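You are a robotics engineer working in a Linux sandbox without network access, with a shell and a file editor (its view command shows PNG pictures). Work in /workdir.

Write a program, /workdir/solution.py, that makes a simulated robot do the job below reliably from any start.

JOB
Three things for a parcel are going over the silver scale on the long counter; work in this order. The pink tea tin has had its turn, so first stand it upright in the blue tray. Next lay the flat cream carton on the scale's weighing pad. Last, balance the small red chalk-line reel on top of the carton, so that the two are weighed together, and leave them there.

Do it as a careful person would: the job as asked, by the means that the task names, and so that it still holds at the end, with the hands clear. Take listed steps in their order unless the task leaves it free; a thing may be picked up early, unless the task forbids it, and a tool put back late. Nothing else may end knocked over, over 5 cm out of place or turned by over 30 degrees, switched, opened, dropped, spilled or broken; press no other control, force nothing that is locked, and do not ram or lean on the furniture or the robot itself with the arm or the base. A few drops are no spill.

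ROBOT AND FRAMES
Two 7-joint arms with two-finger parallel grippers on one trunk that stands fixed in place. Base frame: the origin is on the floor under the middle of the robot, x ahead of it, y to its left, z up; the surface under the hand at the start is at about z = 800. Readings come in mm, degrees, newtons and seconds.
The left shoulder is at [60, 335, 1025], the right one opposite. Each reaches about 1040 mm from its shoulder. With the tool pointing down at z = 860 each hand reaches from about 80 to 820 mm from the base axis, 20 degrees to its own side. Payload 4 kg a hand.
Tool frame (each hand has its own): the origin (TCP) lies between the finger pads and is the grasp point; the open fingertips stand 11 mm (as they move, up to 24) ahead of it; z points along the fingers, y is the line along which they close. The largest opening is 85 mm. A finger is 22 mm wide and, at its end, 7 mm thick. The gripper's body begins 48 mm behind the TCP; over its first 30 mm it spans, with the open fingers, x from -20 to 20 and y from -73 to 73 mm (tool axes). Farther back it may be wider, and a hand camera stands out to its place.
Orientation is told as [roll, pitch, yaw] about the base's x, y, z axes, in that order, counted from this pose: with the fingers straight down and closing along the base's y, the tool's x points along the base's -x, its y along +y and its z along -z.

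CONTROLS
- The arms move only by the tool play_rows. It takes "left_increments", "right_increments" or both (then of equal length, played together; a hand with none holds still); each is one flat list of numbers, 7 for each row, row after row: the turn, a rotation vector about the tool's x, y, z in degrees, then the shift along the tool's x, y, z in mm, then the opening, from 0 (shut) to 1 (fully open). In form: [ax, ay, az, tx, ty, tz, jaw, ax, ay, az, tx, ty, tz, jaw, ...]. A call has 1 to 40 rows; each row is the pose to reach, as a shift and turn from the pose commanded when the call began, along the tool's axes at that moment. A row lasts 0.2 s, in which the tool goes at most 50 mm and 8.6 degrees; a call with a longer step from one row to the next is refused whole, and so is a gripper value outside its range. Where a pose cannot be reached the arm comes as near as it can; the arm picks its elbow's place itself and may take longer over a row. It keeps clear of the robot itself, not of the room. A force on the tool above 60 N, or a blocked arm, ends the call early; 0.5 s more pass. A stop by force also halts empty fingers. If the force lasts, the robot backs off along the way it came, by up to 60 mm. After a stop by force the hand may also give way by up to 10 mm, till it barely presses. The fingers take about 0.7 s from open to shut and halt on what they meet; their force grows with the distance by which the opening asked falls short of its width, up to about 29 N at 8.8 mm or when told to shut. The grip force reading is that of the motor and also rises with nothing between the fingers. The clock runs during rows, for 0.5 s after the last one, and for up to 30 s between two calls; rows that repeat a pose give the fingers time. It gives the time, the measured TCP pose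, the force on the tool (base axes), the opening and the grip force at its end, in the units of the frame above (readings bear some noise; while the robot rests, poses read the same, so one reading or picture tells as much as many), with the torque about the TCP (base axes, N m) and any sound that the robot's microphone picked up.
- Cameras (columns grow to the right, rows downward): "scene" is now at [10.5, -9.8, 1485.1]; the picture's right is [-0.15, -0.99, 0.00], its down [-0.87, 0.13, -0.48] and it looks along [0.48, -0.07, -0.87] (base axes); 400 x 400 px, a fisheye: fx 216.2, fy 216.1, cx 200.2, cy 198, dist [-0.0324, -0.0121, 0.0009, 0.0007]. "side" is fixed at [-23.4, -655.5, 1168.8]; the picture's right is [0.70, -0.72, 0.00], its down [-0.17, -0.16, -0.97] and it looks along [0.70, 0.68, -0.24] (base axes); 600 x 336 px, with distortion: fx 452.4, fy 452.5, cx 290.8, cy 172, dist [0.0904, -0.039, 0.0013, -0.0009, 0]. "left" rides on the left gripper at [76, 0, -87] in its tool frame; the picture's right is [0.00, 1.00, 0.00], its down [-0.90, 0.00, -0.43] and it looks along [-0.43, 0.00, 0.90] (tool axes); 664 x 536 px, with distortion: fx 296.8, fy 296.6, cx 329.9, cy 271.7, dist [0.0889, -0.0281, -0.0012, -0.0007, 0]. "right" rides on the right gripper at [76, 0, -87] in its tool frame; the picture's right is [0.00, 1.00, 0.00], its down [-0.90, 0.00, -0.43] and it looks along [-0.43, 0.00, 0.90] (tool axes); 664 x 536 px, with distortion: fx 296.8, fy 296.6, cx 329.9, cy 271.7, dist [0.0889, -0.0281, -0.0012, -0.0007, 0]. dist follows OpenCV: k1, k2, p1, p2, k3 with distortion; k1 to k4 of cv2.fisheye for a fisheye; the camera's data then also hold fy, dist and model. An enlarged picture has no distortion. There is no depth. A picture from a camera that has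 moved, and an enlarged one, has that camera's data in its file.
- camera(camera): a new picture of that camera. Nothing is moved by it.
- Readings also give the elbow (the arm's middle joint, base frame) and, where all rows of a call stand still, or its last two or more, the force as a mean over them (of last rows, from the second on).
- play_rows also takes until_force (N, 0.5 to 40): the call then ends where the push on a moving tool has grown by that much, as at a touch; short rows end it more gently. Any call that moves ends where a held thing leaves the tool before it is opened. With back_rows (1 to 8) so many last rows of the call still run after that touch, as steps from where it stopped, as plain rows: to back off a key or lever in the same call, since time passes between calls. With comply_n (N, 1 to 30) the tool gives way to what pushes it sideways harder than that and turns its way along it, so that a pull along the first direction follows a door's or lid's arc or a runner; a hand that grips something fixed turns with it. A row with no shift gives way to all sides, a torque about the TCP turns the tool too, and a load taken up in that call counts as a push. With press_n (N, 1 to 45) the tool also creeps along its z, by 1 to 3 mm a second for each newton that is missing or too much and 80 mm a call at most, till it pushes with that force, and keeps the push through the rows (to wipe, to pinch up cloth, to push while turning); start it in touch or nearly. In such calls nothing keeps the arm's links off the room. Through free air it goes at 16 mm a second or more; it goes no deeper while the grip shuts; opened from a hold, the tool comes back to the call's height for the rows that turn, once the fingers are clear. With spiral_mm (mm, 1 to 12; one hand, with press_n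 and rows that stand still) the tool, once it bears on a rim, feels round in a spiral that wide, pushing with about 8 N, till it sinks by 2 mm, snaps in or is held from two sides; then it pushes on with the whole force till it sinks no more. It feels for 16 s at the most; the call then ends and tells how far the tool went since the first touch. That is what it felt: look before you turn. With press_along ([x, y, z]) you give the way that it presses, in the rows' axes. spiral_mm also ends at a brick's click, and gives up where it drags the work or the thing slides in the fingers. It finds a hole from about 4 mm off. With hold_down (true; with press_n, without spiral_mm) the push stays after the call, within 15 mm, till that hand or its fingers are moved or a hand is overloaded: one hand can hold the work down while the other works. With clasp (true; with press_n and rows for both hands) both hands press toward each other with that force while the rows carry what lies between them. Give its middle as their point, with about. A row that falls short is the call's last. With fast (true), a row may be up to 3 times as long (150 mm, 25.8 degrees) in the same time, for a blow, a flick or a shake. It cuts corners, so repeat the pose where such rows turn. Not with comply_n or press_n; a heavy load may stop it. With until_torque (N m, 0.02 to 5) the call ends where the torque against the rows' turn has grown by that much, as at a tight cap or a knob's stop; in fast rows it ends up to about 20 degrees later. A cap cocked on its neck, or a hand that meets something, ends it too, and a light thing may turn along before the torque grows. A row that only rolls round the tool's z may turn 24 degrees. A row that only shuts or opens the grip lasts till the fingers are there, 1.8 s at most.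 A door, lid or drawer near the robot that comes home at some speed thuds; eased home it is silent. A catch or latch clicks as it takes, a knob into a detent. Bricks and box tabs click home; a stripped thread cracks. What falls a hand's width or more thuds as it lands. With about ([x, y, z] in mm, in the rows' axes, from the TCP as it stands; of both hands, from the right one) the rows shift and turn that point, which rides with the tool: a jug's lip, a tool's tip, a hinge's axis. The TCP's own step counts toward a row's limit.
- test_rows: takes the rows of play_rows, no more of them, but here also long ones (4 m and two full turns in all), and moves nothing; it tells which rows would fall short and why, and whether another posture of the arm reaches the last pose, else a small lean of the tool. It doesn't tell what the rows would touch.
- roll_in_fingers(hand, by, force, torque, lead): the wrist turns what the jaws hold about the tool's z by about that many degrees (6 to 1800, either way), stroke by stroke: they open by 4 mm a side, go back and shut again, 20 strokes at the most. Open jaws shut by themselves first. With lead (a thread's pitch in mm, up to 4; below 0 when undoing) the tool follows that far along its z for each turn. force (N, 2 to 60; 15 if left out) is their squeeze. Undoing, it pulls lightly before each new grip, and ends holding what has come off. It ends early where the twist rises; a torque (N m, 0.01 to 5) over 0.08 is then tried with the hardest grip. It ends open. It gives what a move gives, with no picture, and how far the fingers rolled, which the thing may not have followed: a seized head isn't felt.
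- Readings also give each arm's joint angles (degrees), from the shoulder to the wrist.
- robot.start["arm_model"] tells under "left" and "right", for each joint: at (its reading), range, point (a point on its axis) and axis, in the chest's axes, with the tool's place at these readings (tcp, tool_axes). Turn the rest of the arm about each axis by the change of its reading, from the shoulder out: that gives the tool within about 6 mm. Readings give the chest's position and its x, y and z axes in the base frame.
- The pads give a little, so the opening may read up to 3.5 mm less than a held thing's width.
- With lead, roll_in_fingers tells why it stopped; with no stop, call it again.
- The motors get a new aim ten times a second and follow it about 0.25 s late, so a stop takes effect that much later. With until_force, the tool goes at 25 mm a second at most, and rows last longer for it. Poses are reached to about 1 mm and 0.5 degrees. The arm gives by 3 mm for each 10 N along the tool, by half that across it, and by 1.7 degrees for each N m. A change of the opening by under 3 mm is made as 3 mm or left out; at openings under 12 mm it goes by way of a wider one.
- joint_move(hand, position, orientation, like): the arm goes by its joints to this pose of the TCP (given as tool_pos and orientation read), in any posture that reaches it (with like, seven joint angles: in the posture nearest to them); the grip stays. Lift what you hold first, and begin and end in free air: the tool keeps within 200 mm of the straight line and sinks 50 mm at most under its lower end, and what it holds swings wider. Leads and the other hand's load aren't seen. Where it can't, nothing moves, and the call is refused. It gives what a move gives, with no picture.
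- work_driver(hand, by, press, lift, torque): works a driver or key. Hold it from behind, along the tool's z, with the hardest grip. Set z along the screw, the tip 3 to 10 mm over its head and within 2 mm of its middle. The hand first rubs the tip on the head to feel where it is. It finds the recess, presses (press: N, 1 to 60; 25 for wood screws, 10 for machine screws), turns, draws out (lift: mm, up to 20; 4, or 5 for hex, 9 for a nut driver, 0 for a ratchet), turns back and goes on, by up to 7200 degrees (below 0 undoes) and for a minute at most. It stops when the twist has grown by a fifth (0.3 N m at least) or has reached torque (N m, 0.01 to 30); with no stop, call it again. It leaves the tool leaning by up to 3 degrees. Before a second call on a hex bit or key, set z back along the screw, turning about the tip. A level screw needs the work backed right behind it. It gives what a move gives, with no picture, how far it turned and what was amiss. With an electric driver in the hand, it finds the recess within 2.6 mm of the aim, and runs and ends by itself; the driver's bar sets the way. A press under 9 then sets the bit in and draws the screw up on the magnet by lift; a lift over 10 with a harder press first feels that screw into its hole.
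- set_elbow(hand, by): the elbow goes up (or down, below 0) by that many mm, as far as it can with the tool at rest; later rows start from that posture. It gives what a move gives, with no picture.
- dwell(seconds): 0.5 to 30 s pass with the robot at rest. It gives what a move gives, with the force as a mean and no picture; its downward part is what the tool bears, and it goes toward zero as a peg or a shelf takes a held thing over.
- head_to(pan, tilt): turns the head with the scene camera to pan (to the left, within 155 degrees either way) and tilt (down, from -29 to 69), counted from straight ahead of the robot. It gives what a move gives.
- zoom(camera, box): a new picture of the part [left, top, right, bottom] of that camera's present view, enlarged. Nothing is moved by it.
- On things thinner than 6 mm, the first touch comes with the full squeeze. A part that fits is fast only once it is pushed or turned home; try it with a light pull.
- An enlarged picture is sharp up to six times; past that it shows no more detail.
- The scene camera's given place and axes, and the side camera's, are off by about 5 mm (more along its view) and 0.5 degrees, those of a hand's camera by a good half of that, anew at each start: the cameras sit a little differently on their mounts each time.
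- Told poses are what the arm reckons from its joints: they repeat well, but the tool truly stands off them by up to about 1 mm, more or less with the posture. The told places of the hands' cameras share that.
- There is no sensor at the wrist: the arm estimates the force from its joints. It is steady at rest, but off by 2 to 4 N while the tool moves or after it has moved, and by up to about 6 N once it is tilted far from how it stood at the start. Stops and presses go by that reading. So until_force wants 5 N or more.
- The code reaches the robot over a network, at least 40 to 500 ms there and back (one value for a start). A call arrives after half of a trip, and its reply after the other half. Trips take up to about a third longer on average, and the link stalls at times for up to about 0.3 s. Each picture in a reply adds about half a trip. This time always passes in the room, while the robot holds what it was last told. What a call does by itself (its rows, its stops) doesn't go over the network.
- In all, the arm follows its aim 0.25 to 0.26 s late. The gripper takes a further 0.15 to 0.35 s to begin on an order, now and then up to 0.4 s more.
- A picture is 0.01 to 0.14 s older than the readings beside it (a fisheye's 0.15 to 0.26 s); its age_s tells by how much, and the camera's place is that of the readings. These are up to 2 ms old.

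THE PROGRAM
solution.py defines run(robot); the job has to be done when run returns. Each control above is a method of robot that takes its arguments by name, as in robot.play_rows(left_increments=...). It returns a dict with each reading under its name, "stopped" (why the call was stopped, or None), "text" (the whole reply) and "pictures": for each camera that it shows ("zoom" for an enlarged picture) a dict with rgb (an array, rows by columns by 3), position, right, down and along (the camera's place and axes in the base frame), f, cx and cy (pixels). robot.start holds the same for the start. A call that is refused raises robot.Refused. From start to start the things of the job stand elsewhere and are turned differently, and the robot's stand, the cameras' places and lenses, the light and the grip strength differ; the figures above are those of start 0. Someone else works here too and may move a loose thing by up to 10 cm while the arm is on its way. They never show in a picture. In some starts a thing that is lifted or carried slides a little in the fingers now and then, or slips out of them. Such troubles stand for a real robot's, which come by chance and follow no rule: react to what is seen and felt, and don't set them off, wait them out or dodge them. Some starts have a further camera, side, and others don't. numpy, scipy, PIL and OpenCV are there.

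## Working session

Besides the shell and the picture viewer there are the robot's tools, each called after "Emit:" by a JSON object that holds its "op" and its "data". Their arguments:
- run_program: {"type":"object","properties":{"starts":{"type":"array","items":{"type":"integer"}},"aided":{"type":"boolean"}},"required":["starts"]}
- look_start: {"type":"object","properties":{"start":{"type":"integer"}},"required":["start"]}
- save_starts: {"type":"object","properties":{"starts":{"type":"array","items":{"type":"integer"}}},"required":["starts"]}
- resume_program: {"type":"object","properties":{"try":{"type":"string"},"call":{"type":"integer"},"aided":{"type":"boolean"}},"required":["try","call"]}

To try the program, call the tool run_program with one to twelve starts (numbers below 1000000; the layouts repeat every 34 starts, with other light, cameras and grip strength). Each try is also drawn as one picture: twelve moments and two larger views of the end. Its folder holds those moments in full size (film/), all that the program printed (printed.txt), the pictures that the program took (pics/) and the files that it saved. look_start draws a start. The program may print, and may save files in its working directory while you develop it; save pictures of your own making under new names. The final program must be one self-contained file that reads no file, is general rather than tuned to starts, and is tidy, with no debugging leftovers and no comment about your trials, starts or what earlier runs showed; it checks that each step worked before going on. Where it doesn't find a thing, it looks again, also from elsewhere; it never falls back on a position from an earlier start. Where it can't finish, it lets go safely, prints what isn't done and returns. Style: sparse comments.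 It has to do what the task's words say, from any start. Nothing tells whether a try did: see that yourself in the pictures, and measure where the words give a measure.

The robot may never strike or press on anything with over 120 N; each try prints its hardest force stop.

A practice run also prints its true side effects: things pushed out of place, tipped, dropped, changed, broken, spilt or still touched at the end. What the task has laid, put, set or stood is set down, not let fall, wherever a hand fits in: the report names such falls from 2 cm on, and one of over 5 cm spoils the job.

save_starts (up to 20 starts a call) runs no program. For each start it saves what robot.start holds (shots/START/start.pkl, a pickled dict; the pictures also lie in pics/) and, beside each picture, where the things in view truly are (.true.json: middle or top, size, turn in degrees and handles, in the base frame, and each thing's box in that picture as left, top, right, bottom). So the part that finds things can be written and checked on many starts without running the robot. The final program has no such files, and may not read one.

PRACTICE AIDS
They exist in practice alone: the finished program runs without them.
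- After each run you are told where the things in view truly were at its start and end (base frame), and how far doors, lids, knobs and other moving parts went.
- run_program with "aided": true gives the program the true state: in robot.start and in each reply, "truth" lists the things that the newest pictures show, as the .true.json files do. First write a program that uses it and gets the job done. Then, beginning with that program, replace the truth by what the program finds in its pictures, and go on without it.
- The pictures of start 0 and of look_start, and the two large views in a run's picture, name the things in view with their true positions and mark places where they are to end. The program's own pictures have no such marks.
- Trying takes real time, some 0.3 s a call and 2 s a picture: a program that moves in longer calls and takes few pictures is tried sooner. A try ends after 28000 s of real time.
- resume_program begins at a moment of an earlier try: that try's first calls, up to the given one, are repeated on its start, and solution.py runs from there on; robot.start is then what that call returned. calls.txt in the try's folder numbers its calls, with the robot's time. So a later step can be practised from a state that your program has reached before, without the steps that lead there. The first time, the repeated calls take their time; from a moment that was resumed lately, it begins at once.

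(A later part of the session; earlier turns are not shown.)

View /workdir/runs/005_start0/film.png

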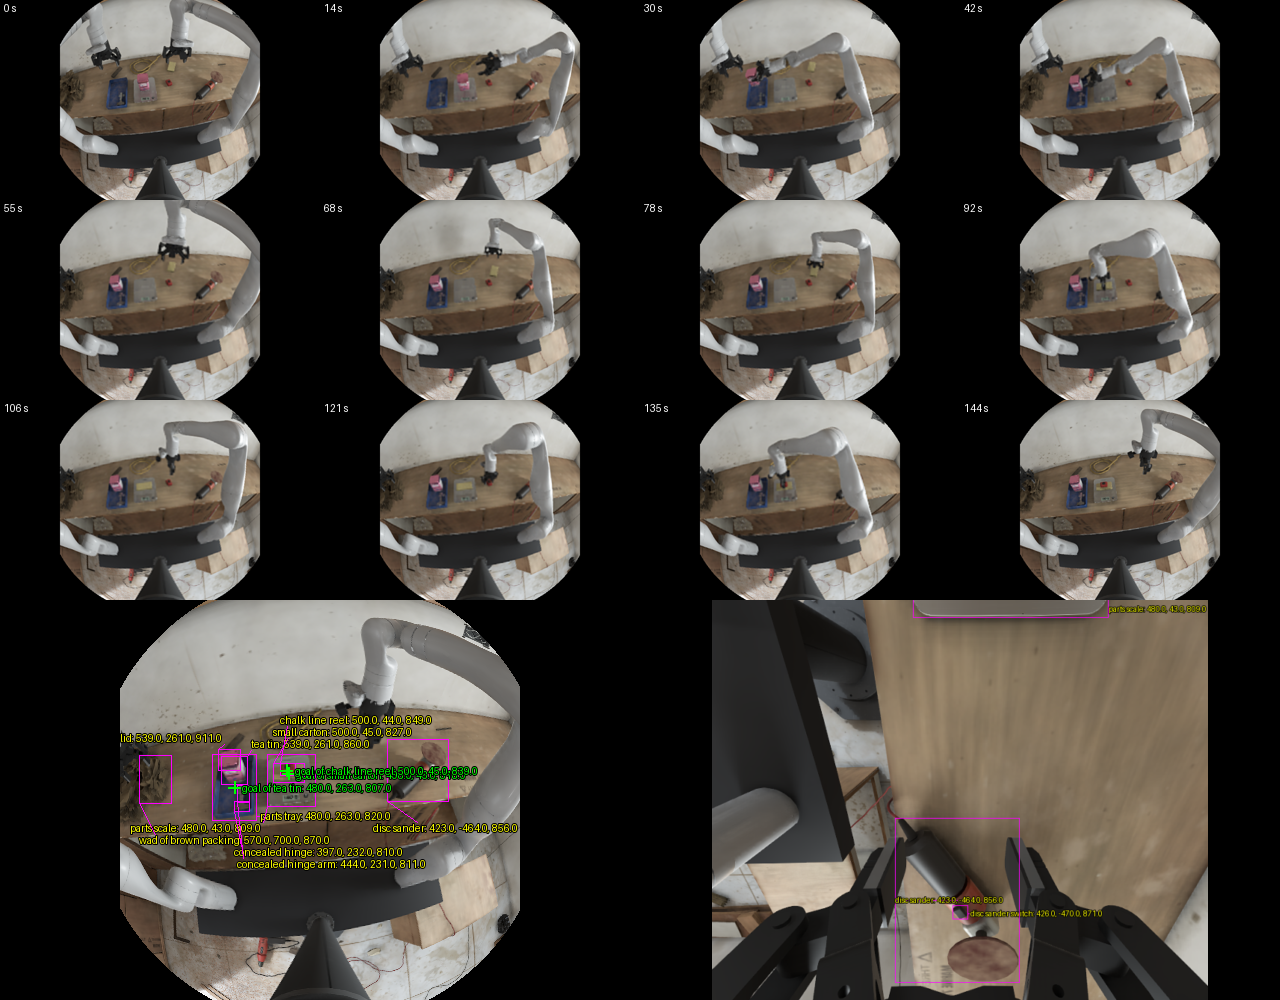

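```bash
cd /workdir && cut -c1-210 runs/005_start0/log.txt
```

```text
1.6 left [ 409.7  320.5 1139.8] 10 0 w 85.2 0.0 F [0.2, -0.1, -0.5] [-16, 6, -19, 84, 2, 91, 167]  move<move_near<visit<prepare
4.5 right [ 410.4 -130.1 1139.8] -20 0 w 85.2 0.0 F [1.6, -1.4, -0.9] [13, 14, -23, 74, 5, 93, 125]  set_jaws<prepare<persist<run
  look 0 right calibrate<prepare<persist<run
     fit fingers [ 410.8 -131.7 1146. ] yaw 159.9 tilt 179.9 sup 0.68 vis 1.00 fill 0.31
  look 1 right search<stand_tin_in_tray<persist<run
     detect tea tin [499.6  41.  925. ] yaw -0.3 tilt 0.0 sup 0.95 vis 1.00 fill 0.99
  look 2 left search<find_tray<stand_tin_in_tray<persist
     detect tray [478.2 261.8 820. ] yaw -0.0 tilt 0.0 sup 1.00 vis 0.98 fill 0.90
6.5 left [ 410.4  291.9 1140.3] 10 0 w 85.2 0.1 F [-0.5, -0.7, 0.2] [-12, 6, -21, 83, 2, 92, 161]  move<move_near<visit<find_tray
  look 3 left search<find_tray<stand_tin_in_tray<persist
     detect tray [478. 262. 820.] yaw -0.0 tilt 0.0 sup 1.00 vis 1.00 fill 0.90
     free_spot (array([539.97034835, 273.96983326, 804.        ]), np.float32(25.968998))
7.9 right [ 410.4 -130.2 1139.9] -20 0 w 85.2 0.1 F [2.2, -1.6, -1.0] [13, 14, -23, 74, 5, 93, 125]  set_jaws<take_tin<stand_tin_in_tray<persist
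14.4 right [ 499.1  -70.7 1000.6] -90 72 w 85.2 0.1 F [2.5, 1.6, -1.7] [-21, 41, -24, 106, -67, 64, 140]  move<take_tin<stand_tin_in_tray<persist
  look 4 right see_lid<take_tin<stand_tin_in_tray<persist
     fit tea tin [498.6  42.8 924.8] yaw -0.8 tilt 0.0 sup 1.00 vis 1.00 fill 0.97
     fit tea tin [498.6  42.8 924.8] yaw -0.8 tilt 0.0 sup 1.00 vis 1.00 fill 0.97
16.5 right [497.3 -38.3 889.3] -91 72 w 85.2 0.1 F [3.2, 1.9, -0.3] [-17, 56, -25, 109, -74, 54, 157]  move<take_tin<stand_tin_in_tray<persist
  look 5 right see_lid<take_tin<stand_tin_in_tray<persist
     fit tea tin [498.6  44.6 923.1] yaw -0.1 tilt 0.0 sup 1.00 vis 1.00 fill 0.97
     fit tea tin [498.6  44.7 923.1] yaw -0.0 tilt 0.0 sup 1.00 vis 1.00 fill 0.97
17.7 right [498.8 -38.1 887.9] -90 72 w 85.2 0.0 F [2.9, 1.0, 0.1] [-17, 57, -25, 108, -73, 55, 156]  move<take_tin<stand_tin_in_tray<persist
  look 6 right see_lid<take_tin<stand_tin_in_tray<persist
     fit tea tin [498.7  44.5 923.3] yaw -0.1 tilt 0.0 sup 1.00 vis 1.00 fill 0.98
     fit tea tin [498.7  44.5 923.3] yaw -0.1 tilt 0.0 sup 1.00 vis 1.00 fill 0.98
21.6 right [498.9  32.7 888.4] -90 72 w 85.2 0.1 F [2.6, 2.1, -0.9] [-10, 58, -29, 106, -80, 49, 158]  move<take_tin<stand_tin_in_tray<persist
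  look 7 right take_tin<stand_tin_in_tray<persist<run
     in_hand tea tin [498.6  43.2 923.8] yaw -0.1 tilt 0.9 sup 0.93 vis 0.82 fill 0.98
23.4 right [498.8  32.5 888.5] -90 72 w 73.6 29.1 F [2.0, 1.4, 1.8] [-10, 58, -29, 106, -80, 48, 157]  set_jaws<grip<take_tin<stand_tin_in_tray
24.8 right [498.2  32.3 952.7] -90 71 w 73.6 28.6 F [3.0, 2.3, -2.2] [-10, 48, -30, 107, -78, 50, 147]  move<carry_tin<stand_tin_in_tray<persist
      truth tea tin [498.0, 43.0, 939.0] -90.0 1
  look 8 right held_lid<carry_tin<stand_tin_in_tray<persist
     in_hand tea tin [498.8  43.3 987.5] yaw -90.1 tilt 0.4 sup 0.99 vis 0.82 fill 0.98
  look 9 left search<find_tray<stand_tin_in_tray<persist
     detect tray [478.1 261.8 820. ] yaw -0.1 tilt 0.0 sup 1.00 vis 1.00 fill 0.91
26.4 left [ 409.9  292.  1140.2] 10 0 w 85.2 0.1 F [0.3, 0.1, -0.2] [-13, 6, -21, 83, 2, 91, 162]  move<move_near<visit<find_tray
  look 10 left search<find_tray<stand_tin_in_tray<persist
     detect tray [477.9 261.9 820. ] yaw -0.1 tilt 0.0 sup 1.00 vis 1.00 fill 0.91
     free_spot (array([539.94587646, 261.80918689, 804.        ]), np.float32(26.0))
29.8 right [539.9 251.2 951.2] -90 71 w 73.6 29.3 F [2.6, -0.2, -2.9] [15, 58, -30, 81, -82, 37, 133]  move<carry_tin<stand_tin_in_tray<persist
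      truth tea tin [539.0, 262.0, 937.0] -90.0 1
  look 11 right held_lid<carry_tin<stand_tin_in_tray<persist
     in_hand tea tin [540.1 262.4 985.9] yaw -90.2 tilt 0.2 sup 1.00 vis 0.81 fill 0.99
  look 12 left stand_tin_in_tray<persist<run<run
     fit tray [477.7 262.4 820. ] yaw 0.0 tilt 0.0 sup 0.78 vis 1.00 fill 0.74
31.5 right [539.6 250.3 911.3] -90 71 w 73.6 28.9 F [3.8, 1.6, -1.1] [14, 62, -31, 81, -84, 36, 139]  move<carry_tin<stand_tin_in_tray<persist
      truth tea tin [539.0, 261.0, 898.0] -90.0 1
  look 13 right held_lid<carry_tin<stand_tin_in_tray<persist
     in_hand tea tin [540.2 261.5 946.5] yaw -90.2 tilt 0.2 sup 0.98 vis 0.81 fill 0.99
32.6 right [539.7 250.3 898.7] -90 71 w 73.6 28.8 F [2.8, 2.8, -2.2] [14, 64, -31, 81, -85, 36, 141]  move<carry_tin<stand_tin_in_tray<persist
      truth tea tin [539.0, 261.0, 884.0] -90.0 1
  look 14 right held_lid<carry_tin<stand_tin_in_tray<persist
     in_hand tea tin [540.1 261.8 933. ] yaw -90.2 tilt 0.3 sup 0.99 vis 0.81 fill 0.99
36.7 right [539.9 250.5 874.6] -90 72 w 73.6 28.4 F [3.0, 2.5, -0.7] [14, 67, -32, 81, -86, 36, 145] stopped in row 16 (right hand): the force on the tool changed by as mu move<lower_to_touch<stand_tin_in_tray<
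38.2 right [539.9 250.5 874.6] -90 72 w 73.6 28.7 F [3.5, 2.6, 0.8] [14, 67, -32, 81, -86, 36, 145] stopped in row 4 (right hand): the force on the tool changed by as muc move<lower_to_touch<stand_tin_in_tray<p
39.6 right [539.9 250.5 874.7] -90 71 w 85.2 0.1 F [2.4, 2.0, -0.2] [14, 67, -31, 81, -86, 36, 145]  set_jaws<release<stand_tin_in_tray<persist
41.5 right [539.4 180.4 874.9] -90 71 w 85.2 0.1 F [4.4, 0.5, -0.4] [7, 64, -31, 88, -84, 40, 148]  move<back_off<stand_tin_in_tray<persist
      truth tea tin [539.0, 261.0, 860.0] -89.0 0
  look 15 right see_lid<stand_tin_in_tray<persist<run
     fit tea tin [540.  263.  909.5] yaw -89.7 tilt 0.0 sup 0.99 vis 1.00 fill 0.98
     fit tea tin [540.  263.  909.5] yaw -89.7 tilt 0.0 sup 0.99 vis 1.00 fill 0.98
  look 16 right stand_tin_in_tray<persist<run<run
     fit tea tin [539.8 262.8 909.4] yaw -89.6 tilt 0.2 sup 0.99 vis 1.00 fill 0.98
43.5 right [539.2 180.2 924.7] -90 71 w 85.2 0.1 F [2.2, 1.7, -1.5] [7, 58, -31, 89, -82, 40, 141]  move<rise<stand_tin_in_tray<persist
44.8 right [ 539.5  180.5 1005.2] -90 71 w 85.2 0.0 F [3.4, 1.5, -0.8] [7, 50, -30, 87, -76, 42, 128]  move<move_near<rise<stand_tin_in_tray
47.5 left [ 380.   500.6 1130.5] 25 0 w 85.2 0.0 F [0.2, 0.2, -1.2] [-66, 10, -45, 83, 7, 90, 176]  move<move_near<visit<stand_tin_in_tray
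50.5 right [ 430.7   39.8 1070.4] -90 15 w 85.2 0.0 F [1.4, -0.9, -0.8] [38, 22, 0, 76, -13, 73, 55]  move<stand_tin_in_tray<persist<run
  look 17 right search<find_pad<lay_carton_on_pad<persist
     detect scale [482.4  41.1 814. ] yaw -0.5 tilt 0.0 sup 0.90 vis 1.00 fill 1.00
57.5 right [ 483.    41.5 1014.2] -20 0 w 85.2 0.1 F [0.4, -0.5, -1.2] [31, 39, -21, 59, 13, 84, 110]  move<move_near<look_down_on<find_pad
  look 18 right look_down_on<find_pad<lay_carton_on_pad<persist
     detect scale [481.7  42.9 814. ] yaw 0.0 tilt 0.0 sup 1.00 vis 1.00 fill 1.00
     pad_of [499.71411326  42.90998838 818.        ]
  look 19 right search<inspect<pick_up<lay_carton_on_pad
     detect carton [ 700.1 -214.8  809. ] yaw 158.4 tilt 0.0 sup 1.00 vis 0.49 fill 0.93
61.6 right [ 700.4 -215.5  964.3] -20 0 w 85.2 0.0 F [0.9, -0.9, -0.3] [4, 54, -20, 37, 16, 90, 144]  move<move_near<look_down_on<inspect
  look 20 right look_down_on<inspect<pick_up<lay_carton_on_pad
     detect carton [ 700.2 -213.7  809. ] yaw 158.7 tilt 0.0 sup 1.00 vis 1.00 fill 0.99
     fit carton [ 699.9 -213.7  813.4] yaw 158.7 tilt 3.6 sup 1.00 vis 1.00 fill 0.98
     measure carton [ 700.2 -213.7  809. ] yaw 158.7 tilt 0.0 sup 1.00 vis 1.00 fill 0.99
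     Grasp(yaw=np.float64(-21.314988080297923), lean=0.0, width=60, margin=8.0, along=0.0, put_yaw=np.float64(-89.99830612771024))
63.6 right [ 700.  -215.1  964.9] -20 0 w 76.3 0.1 F [2.3, -1.1, -0.5] [4, 54, -20, 37, 16, 90, 144]  set_jaws<close_in<pick_up<lay_carton_on_pad
64.5 right [ 700.4 -214.   964.9] -21 0 w 76.3 0.0 F [1.8, -1.1, -0.7] [4, 54, -20, 37, 16, 90, 143]  move<move_near<close_in<pick_up
66.2 right [ 700.3 -213.9  879. ] -22 0 w 76.3 0.1 F [2.4, -0.2, 1.2] [4, 57, -19, 48, 17, 77, 140]  move<close_in<pick_up<lay_carton_on_pad
      truth small carton [641.0, -222.0, 809.0] -21.0 0
  look 21 right close_in<pick_up<lay_carton_on_pad<persist
     fit carton [ 700.2 -213.7  809. ] yaw 158.7 tilt 0.0 sup 0.00 vis 0.00 fill 0.00
67.8 right [ 700.3 -213.7  930.3] -22 0 w 76.3 0.1 F [1.0, -0.6, -1.5] [4, 55, -20, 42, 16, 84, 141]  move<rise<look_down_on<inspect
68.9 right [ 699.5 -213.8  964.1] -22 0 w 76.3 0.0 F [2.7, -1.5, -0.3] [5, 54, -20, 37, 16, 90, 142]  move<move_near<rise<look_down_on
69.7 right [ 700.3 -213.5  965.3] -22 0 w 76.3 0.1 F [1.8, -2.9, -0.6] [4, 54, -20, 37, 16, 90, 142]  move<move_near<look_down_on<inspect
  look 22 right look_down_on<inspect<pick_up<lay_carton_on_pad
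     detect carton [ 641.2 -223.1  809. ] yaw 158.9 tilt 0.0 sup 1.00 vis 1.00 fill 1.00
     fit carton [ 641.4 -223.   812.1] yaw 158.8 tilt 4.2 sup 1.00 vis 1.00 fill 0.98
     measure carton [ 641.2 -223.1  809. ] yaw 158.9 tilt 0.0 sup 1.00 vis 1.00 fill 1.00
71.3 right [ 640.6 -223.1  964.5] -22 0 w 76.3 0.1 F [1.8, -1.7, -1.1] [1, 44, -21, 59, 15, 79, 139]  move<move_near<look_down_on<inspect
  look 23 right look_down_on<inspect<pick_up<lay_carton_on_pad
     detect carton [ 641.2 -223.6  809. ] yaw 158.7 tilt 0.0 sup 1.00 vis 1.00 fill 1.00
     fit carton [ 640.8 -223.5  813.6] yaw 158.8 tilt 3.3 sup 1.00 vis 1.00 fill 0.98
     measure carton [ 641.2 -223.6  809. ] yaw 158.7 tilt 0.0 sup 1.00 vis 1.00 fill 1.00
     Grasp(yaw=np.float64(-21.314330622899433), lean=0.0, width=60, margin=8.0, along=0.0, put_yaw=np.float64(-89.99830612771024))
73.0 right [ 640.9 -223.1  964.4] -22 0 w 76.3 0.0 F [1.8, -1.5, -0.8] [1, 44, -21, 59, 15, 80, 139]  set_jaws<close_in<pick_up<lay_carton_on_pad
73.8 right [ 641.7 -223.5  965.2] -22 0 w 76.3 0.1 F [1.6, -0.4, -1.4] [1, 44, -21, 58, 15, 80, 139]  move<move_near<close_in<pick_up
75.5 right [ 640.9 -223.3  879.7] -21 0 w 76.3 0.1 F [1.3, -0.8, 0.4] [1, 48, -19, 67, 15, 67, 139]  move<close_in<pick_up<lay_carton_on_pad
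  look 24 right close_in<pick_up<lay_carton_on_pad<persist
     fit carton [ 641.4 -223.4  809. ] yaw 158.8 tilt 0.0 sup 1.00 vis 1.00 fill 0.99
78.3 right [ 641.4 -223.8  844.5] -21 0 w 76.3 0.2 F [1.7, -0.9, -0.5] [1, 50, -19, 70, 16, 63, 138]  move<close_in<pick_up<lay_carton_on_pad
  look 25 right close_in<pick_up<lay_carton_on_pad<persist
     fit carton [ 641.4 -223.   809. ] yaw 158.9 tilt 0.0 sup 0.90 vis 1.00 fill 0.98
80.4 right [ 641.6 -223.4  822.2] -21 0 w 76.3 0.1 F [0.6, -0.3, 0.9] [1, 52, -18, 71, 17, 60, 137]  move<close_in<pick_up<lay_carton_on_pad
  look 26 right close_in<pick_up<lay_carton_on_pad<persist
     fit carton [ 640.9 -222.7  809. ] yaw 158.9 tilt 0.0 sup 0.82 vis 1.00 fill 0.96
82.3 right [ 641.5 -223.4  822.8] -21 0 w 59.2 10.3 F [0.4, -1.5, 2.5] [1, 52, -18, 71, 17, 60, 137]  set_jaws<grip<pick_up<lay_carton_on_pad
83.5 right [ 641.1 -222.9  865.2] -21 0 w 59.2 10.3 F [0.7, -0.8, -3.2] [1, 49, -19, 68, 16, 66, 138]  move<carry<put_on<lay_carton_on_pad
      truth small carton [639.0, -222.0, 852.0] -21.0 0
  look 27 right carry<put_on<lay_carton_on_pad<persist
     in_hand carton [ 640.8 -222.9  849.8] yaw 158.9 tilt 0.6 sup 1.00 vis 0.76 fill 0.99
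87.7 right [500.8  42.5 869.9] -90 0 w 59.2 9.9 F [1.3, -3.2, -0.7] [39, 45, -2, 72, 1, 63, 49]  move<carry<put_on<lay_carton_on_pad
      truth small carton [500.0, 45.0, 856.0] -90.0 0
  look 28 right carry<put_on<lay_carton_on_pad<persist
     in_hand carton [500.6  43.8 853.9] yaw 90.2 tilt 0.8 sup 0.84 vis 0.76 fill 0.93
     fit scale [480.4  42.6 814. ] yaw -0.2 tilt 0.0 sup 0.97 vis 0.64 fill 0.98
92.2 right [500.7  42.8 840.7] -90 0 w 59.2 10.4 F [2.2, -1.1, 0.3] [39, 47, -2, 74, 2, 59, 49] stopped in row 18 (right hand): the force on the tool changed by as mu move<lower_to_touch<put_on<lay_carton_on_pa
93.5 right [500.6  42.8 840.7] -90 0 w 59.2 10.3 F [2.0, -0.9, 0.2] [39, 47, -2, 74, 2, 59, 49] stopped in row 3 (right hand): the force on the tool changed by as muc move<lower_to_touch<put_on<lay_carton_on_pa
95.0 right [500.7  42.8 840.7] -90 0 w 76.0 0.2 F [2.2, -0.2, -0.6] [39, 47, -2, 74, 2, 59, 49]  set_jaws<release<put_on<lay_carton_on_pad
96.4 right [500.   42.6 891.8] -90 0 w 76.0 0.0 F [1.8, -1.8, 0.3] [39, 44, -3, 71, 2, 66, 49]  move<rise<put_on<lay_carton_on_pad
97.9 right [499.8  42.8 964.4] -90 0 w 76.0 0.0 F [3.0, 0.3, -1.5] [38, 40, -3, 64, 2, 76, 49]  move<move_near<rise<put_on
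98.8 right [500.8  44.  964.2] -90 0 w 76.0 0.1 F [1.5, -1.1, -0.8] [39, 40, -3, 63, 2, 77, 48]  move<move_near<look_down_on<inspect
      truth small carton [500.0, 45.0, 827.0] -89.0 0
  look 29 right look_down_on<inspect<lay_carton_on_pad<persist
     detect carton [500.6  43.8 827. ] yaw 90.3 tilt 0.0 sup 1.00 vis 1.00 fill 0.98
     fit carton [500.6  43.7 828.5] yaw 90.2 tilt 3.5 sup 1.00 vis 1.00 fill 0.98
     measure carton [500.6  43.8 827. ] yaw 90.3 tilt 0.0 sup 1.00 vis 1.00 fill 0.98
  look 30 right search<find_pad<balance_reel_on_carton<persist
     detect scale [480.8  43.1 814. ] yaw -0.4 tilt 0.0 sup 1.00 vis 0.93 fill 0.76
100.7 right [ 480.7   42.7 1015.5] -90 0 w 76.0 0.1 F [2.4, -0.9, -0.9] [40, 36, -3, 61, 2, 83, 47]  move<move_near<look_down_on<find_pad
  look 31 right look_down_on<find_pad<balance_reel_on_carton<persist
     detect scale [480.5  43.2 814. ] yaw -0.1 tilt 0.0 sup 0.93 vis 1.00 fill 0.77
     pad_of [498.50336027  43.13900082 818.        ]
102.2 right [501.1  43.6 965.4] -90 0 w 76.0 0.1 F [1.2, -0.9, -1.4] [38, 40, -4, 63, 2, 77, 48]  move<move_near<look_down_on<inspect
  look 32 right look_down_on<inspect<balance_reel_on_carton<persist
     detect carton [500.5  44.  827. ] yaw 90.2 tilt 0.0 sup 1.00 vis 1.00 fill 0.98
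     fit carton [500.6  43.8 828.6] yaw 90.2 tilt 3.5 sup 1.00 vis 1.00 fill 0.98
     measure carton [500.5  44.  827. ] yaw 90.2 tilt 0.0 sup 1.00 vis 1.00 fill 0.98
  look 33 right search<inspect<pick_up<balance_reel_on_carton
     detect reel(55, 40, 26) [ 516.7 -151.   813. ] yaw 13.9 tilt 0.0 sup 0.82 vis 1.00 fill 0.78
106.5 right [ 517.6 -151.4  965.2] -90 0 w 76.0 0.0 F [2.3, -1.9, 0.5] [20, 29, -2, 84, 1, 68, 68]  move<move_near<look_down_on<inspect
  look 34 right look_down_on<inspect<pick_up<balance_reel_on_carton
     detect reel(55, 40, 26) [ 517.3 -151.6  813. ] yaw 14.8 tilt 0.0 sup 1.00 vis 1.00 fill 0.81
     fit reel(55, 40, 26) [ 517.3 -150.3  816.8] yaw 14.5 tilt 2.3 sup 1.00 vis 1.00 fill 0.79
     measure reel(55, 40, 26) [ 517.3 -151.6  813. ] yaw 14.8 tilt 0.0 sup 1.00 vis 1.00 fill 0.81
     Grasp(yaw=np.float64(-165.1938125879716), lean=0.0, width=40, margin=8.0, along=0.0, put_yaw=np.float64(-89.763191989255))
110.1 right [ 517.7 -150.9  965. ] -90 0 w 55.9 0.1 F [2.2, -1.9, 0.2] [20, 29, -2, 84, 1, 68, 68]  set_jaws<close_in<pick_up<balance_reel_on_carton
114.0 right [ 516.9 -151.9  965.3] -165 0 w 55.9 0.0 F [1.3, -1.1, -0.4] [30, 28, 15, 85, -8, 68, 0]  move<move_near<close_in<pick_up
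115.4 right [ 517.2 -151.   891.6] -165 0 w 55.9 0.1 F [1.2, -2.1, -0.1] [31, 34, 15, 91, -10, 57, 2]  move<close_in<pick_up<balance_reel_on_carton
  look 35 right close_in<pick_up<balance_reel_on_carton<persist
     fit reel(55, 40, 26) [ 517.5 -150.8  813. ] yaw 15.2 tilt 0.0 sup 1.00 vis 1.00 fill 0.80
118.2 right [ 517.6 -151.4  855.9] -165 0 w 55.9 0.0 F [0.5, -0.8, -1.0] [30, 36, 14, 94, -11, 52, 3]  move<close_in<pick_up<balance_reel_on_carton
  look 36 right close_in<pick_up<balance_reel_on_carton<persist
     fit reel(55, 40, 26) [ 517.8 -150.8  813. ] yaw 15.3 tilt 0.0 sup 1.00 vis 1.00 fill 0.77
120.7 right [ 517.6 -150.8  825.4] -164 0 w 55.9 0.1 F [2.3, -1.5, -1.2] [30, 39, 13, 95, -11, 47, 4]  move<close_in<pick_up<balance_reel_on_carton
  look 37 right close_in<pick_up<balance_reel_on_carton<persist
     fit reel(55, 40, 26) [ 517.8 -151.1  813. ] yaw 15.9 tilt 0.0 sup 0.92 vis 1.00 fill 0.74
122.5 right [ 517.6 -150.7  826.1] -164 0 w 40.0 27.2 F [2.4, -1.2, -1.3] [30, 39, 13, 95, -11, 47, 4]  set_jaws<grip<pick_up<balance_reel_on_carton
123.9 right [ 517.8 -151.   887.1] -165 0 w 40.0 26.6 F [1.0, -1.5, -0.3] [30, 34, 14, 92, -10, 56, 2]  move<carry<put_on<balance_reel_on_carton
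      truth chalk line reel [517.0, -151.0, 874.0] 15.0 0
  look 38 right carry<put_on<balance_reel_on_carton<persist
     in_hand reel(55, 40, 26) [ 517.8 -150.5  874.7] yaw 15.3 tilt 2.9 sup 0.98 vis 0.53 fill 0.73
128.1 right [501.1  44.7 887.9] -90 0 w 40.0 27.1 F [1.8, -0.7, -0.7] [38, 44, -5, 70, 3, 65, 48]  move<carry<put_on<balance_reel_on_carton
      truth chalk line reel [501.0, 44.0, 875.0] 90.0 0
  look 39 right carry<put_on<balance_reel_on_carton<persist
     in_hand reel(55, 40, 26) [501.4  43.8 875.1] yaw 90.3 tilt 3.7 sup 0.90 vis 0.52 fill 0.65
     fit carton [500.6  43.5 827. ] yaw 90.5 tilt 0.0 sup 0.97 vis 0.54 fill 0.96
132.3 right [501.   44.3 862.1] -90 0 w 40.0 26.4 F [1.6, -0.4, 1.2] [38, 46, -5, 72, 4, 62, 47] stopped in row 16 (right hand): the force on the tool changed by as mu move<lower_to_touch<put_on<balance_reel_on
133.7 right [501.   44.3 862.1] -90 0 w 40.0 26.5 F [1.0, -0.8, 1.2] [38, 46, -5, 72, 4, 62, 47] stopped in row 3 (right hand): the force on the tool changed by as muc move<lower_to_touch<put_on<balance_reel_on
135.1 right [501.   44.3 862.1] -90 0 w 55.9 0.1 F [1.0, -0.7, 0.3] [38, 46, -5, 72, 4, 62, 47]  set_jaws<release<put_on<balance_reel_on_carton
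136.5 right [501.1  44.  912.3] -90 0 w 55.9 0.1 F [1.0, -1.7, -0.6] [37, 43, -5, 68, 4, 69, 48]  move<rise<put_on<balance_reel_on_carton
137.6 right [500.8  44.  964.8] -90 0 w 55.9 0.1 F [1.4, -2.4, -2.4] [37, 40, -6, 63, 4, 77, 48]  move<move_near<rise<put_on
138.4 right [500.8  44.1 964.3] -90 0 w 55.9 0.1 F [1.7, -1.6, -2.0] [37, 40, -6, 63, 4, 77, 48]  move<move_near<look_down_on<inspect
      truth chalk line reel [500.0, 44.0, 849.0] 90.0 0
  look 40 right look_down_on<inspect<balance_reel_on_carton<persist
     detect reel(55, 40, 26) [499.4  43.2 849. ] yaw 80.4 tilt 0.0 sup 0.75 vis 1.00 fill 0.74
     fit reel(55, 40, 26) [501.   43.3 849.3] yaw 89.2 tilt 2.2 sup 1.00 vis 1.00 fill 0.78
     measure reel(55, 40, 26) [501.   43.3 849.3] yaw 89.2 tilt 2.2 sup 1.00 vis 1.00 fill 0.78
140.9 right [500.7  44.3 965.3] -90 0 w 55.9 0.0 F [1.4, -1.7, -0.8] [38, 41, -5, 62, 4, 78, 47]  move<move_near<look_down_on<inspect
  look 41 right look_down_on<inspect<balance_reel_on_carton<persist
     detect carton [500.7  44.4 827. ] yaw 90.2 tilt 0.0 sup 0.96 vis 1.00 fill 0.69
     fit carton [500.7  44.2 827.6] yaw 90.1 tilt 2.6 sup 0.97 vis 1.00 fill 0.69
     measure carton [500.7  44.4 827. ] yaw 90.2 tilt 0.0 sup 0.96 vis 1.00 fill 0.69
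144.0 right [ 419.9 -200.7 1069.5] -90 0 w 55.9 0.1 F [2.3, 0.2, -1.5] [16, 10, -4, 91, 1, 78, 70]  move<move_near<visit<run
##### Done: the tin stands in the tray, and the reel rests on the carton on the scale's pad.
```

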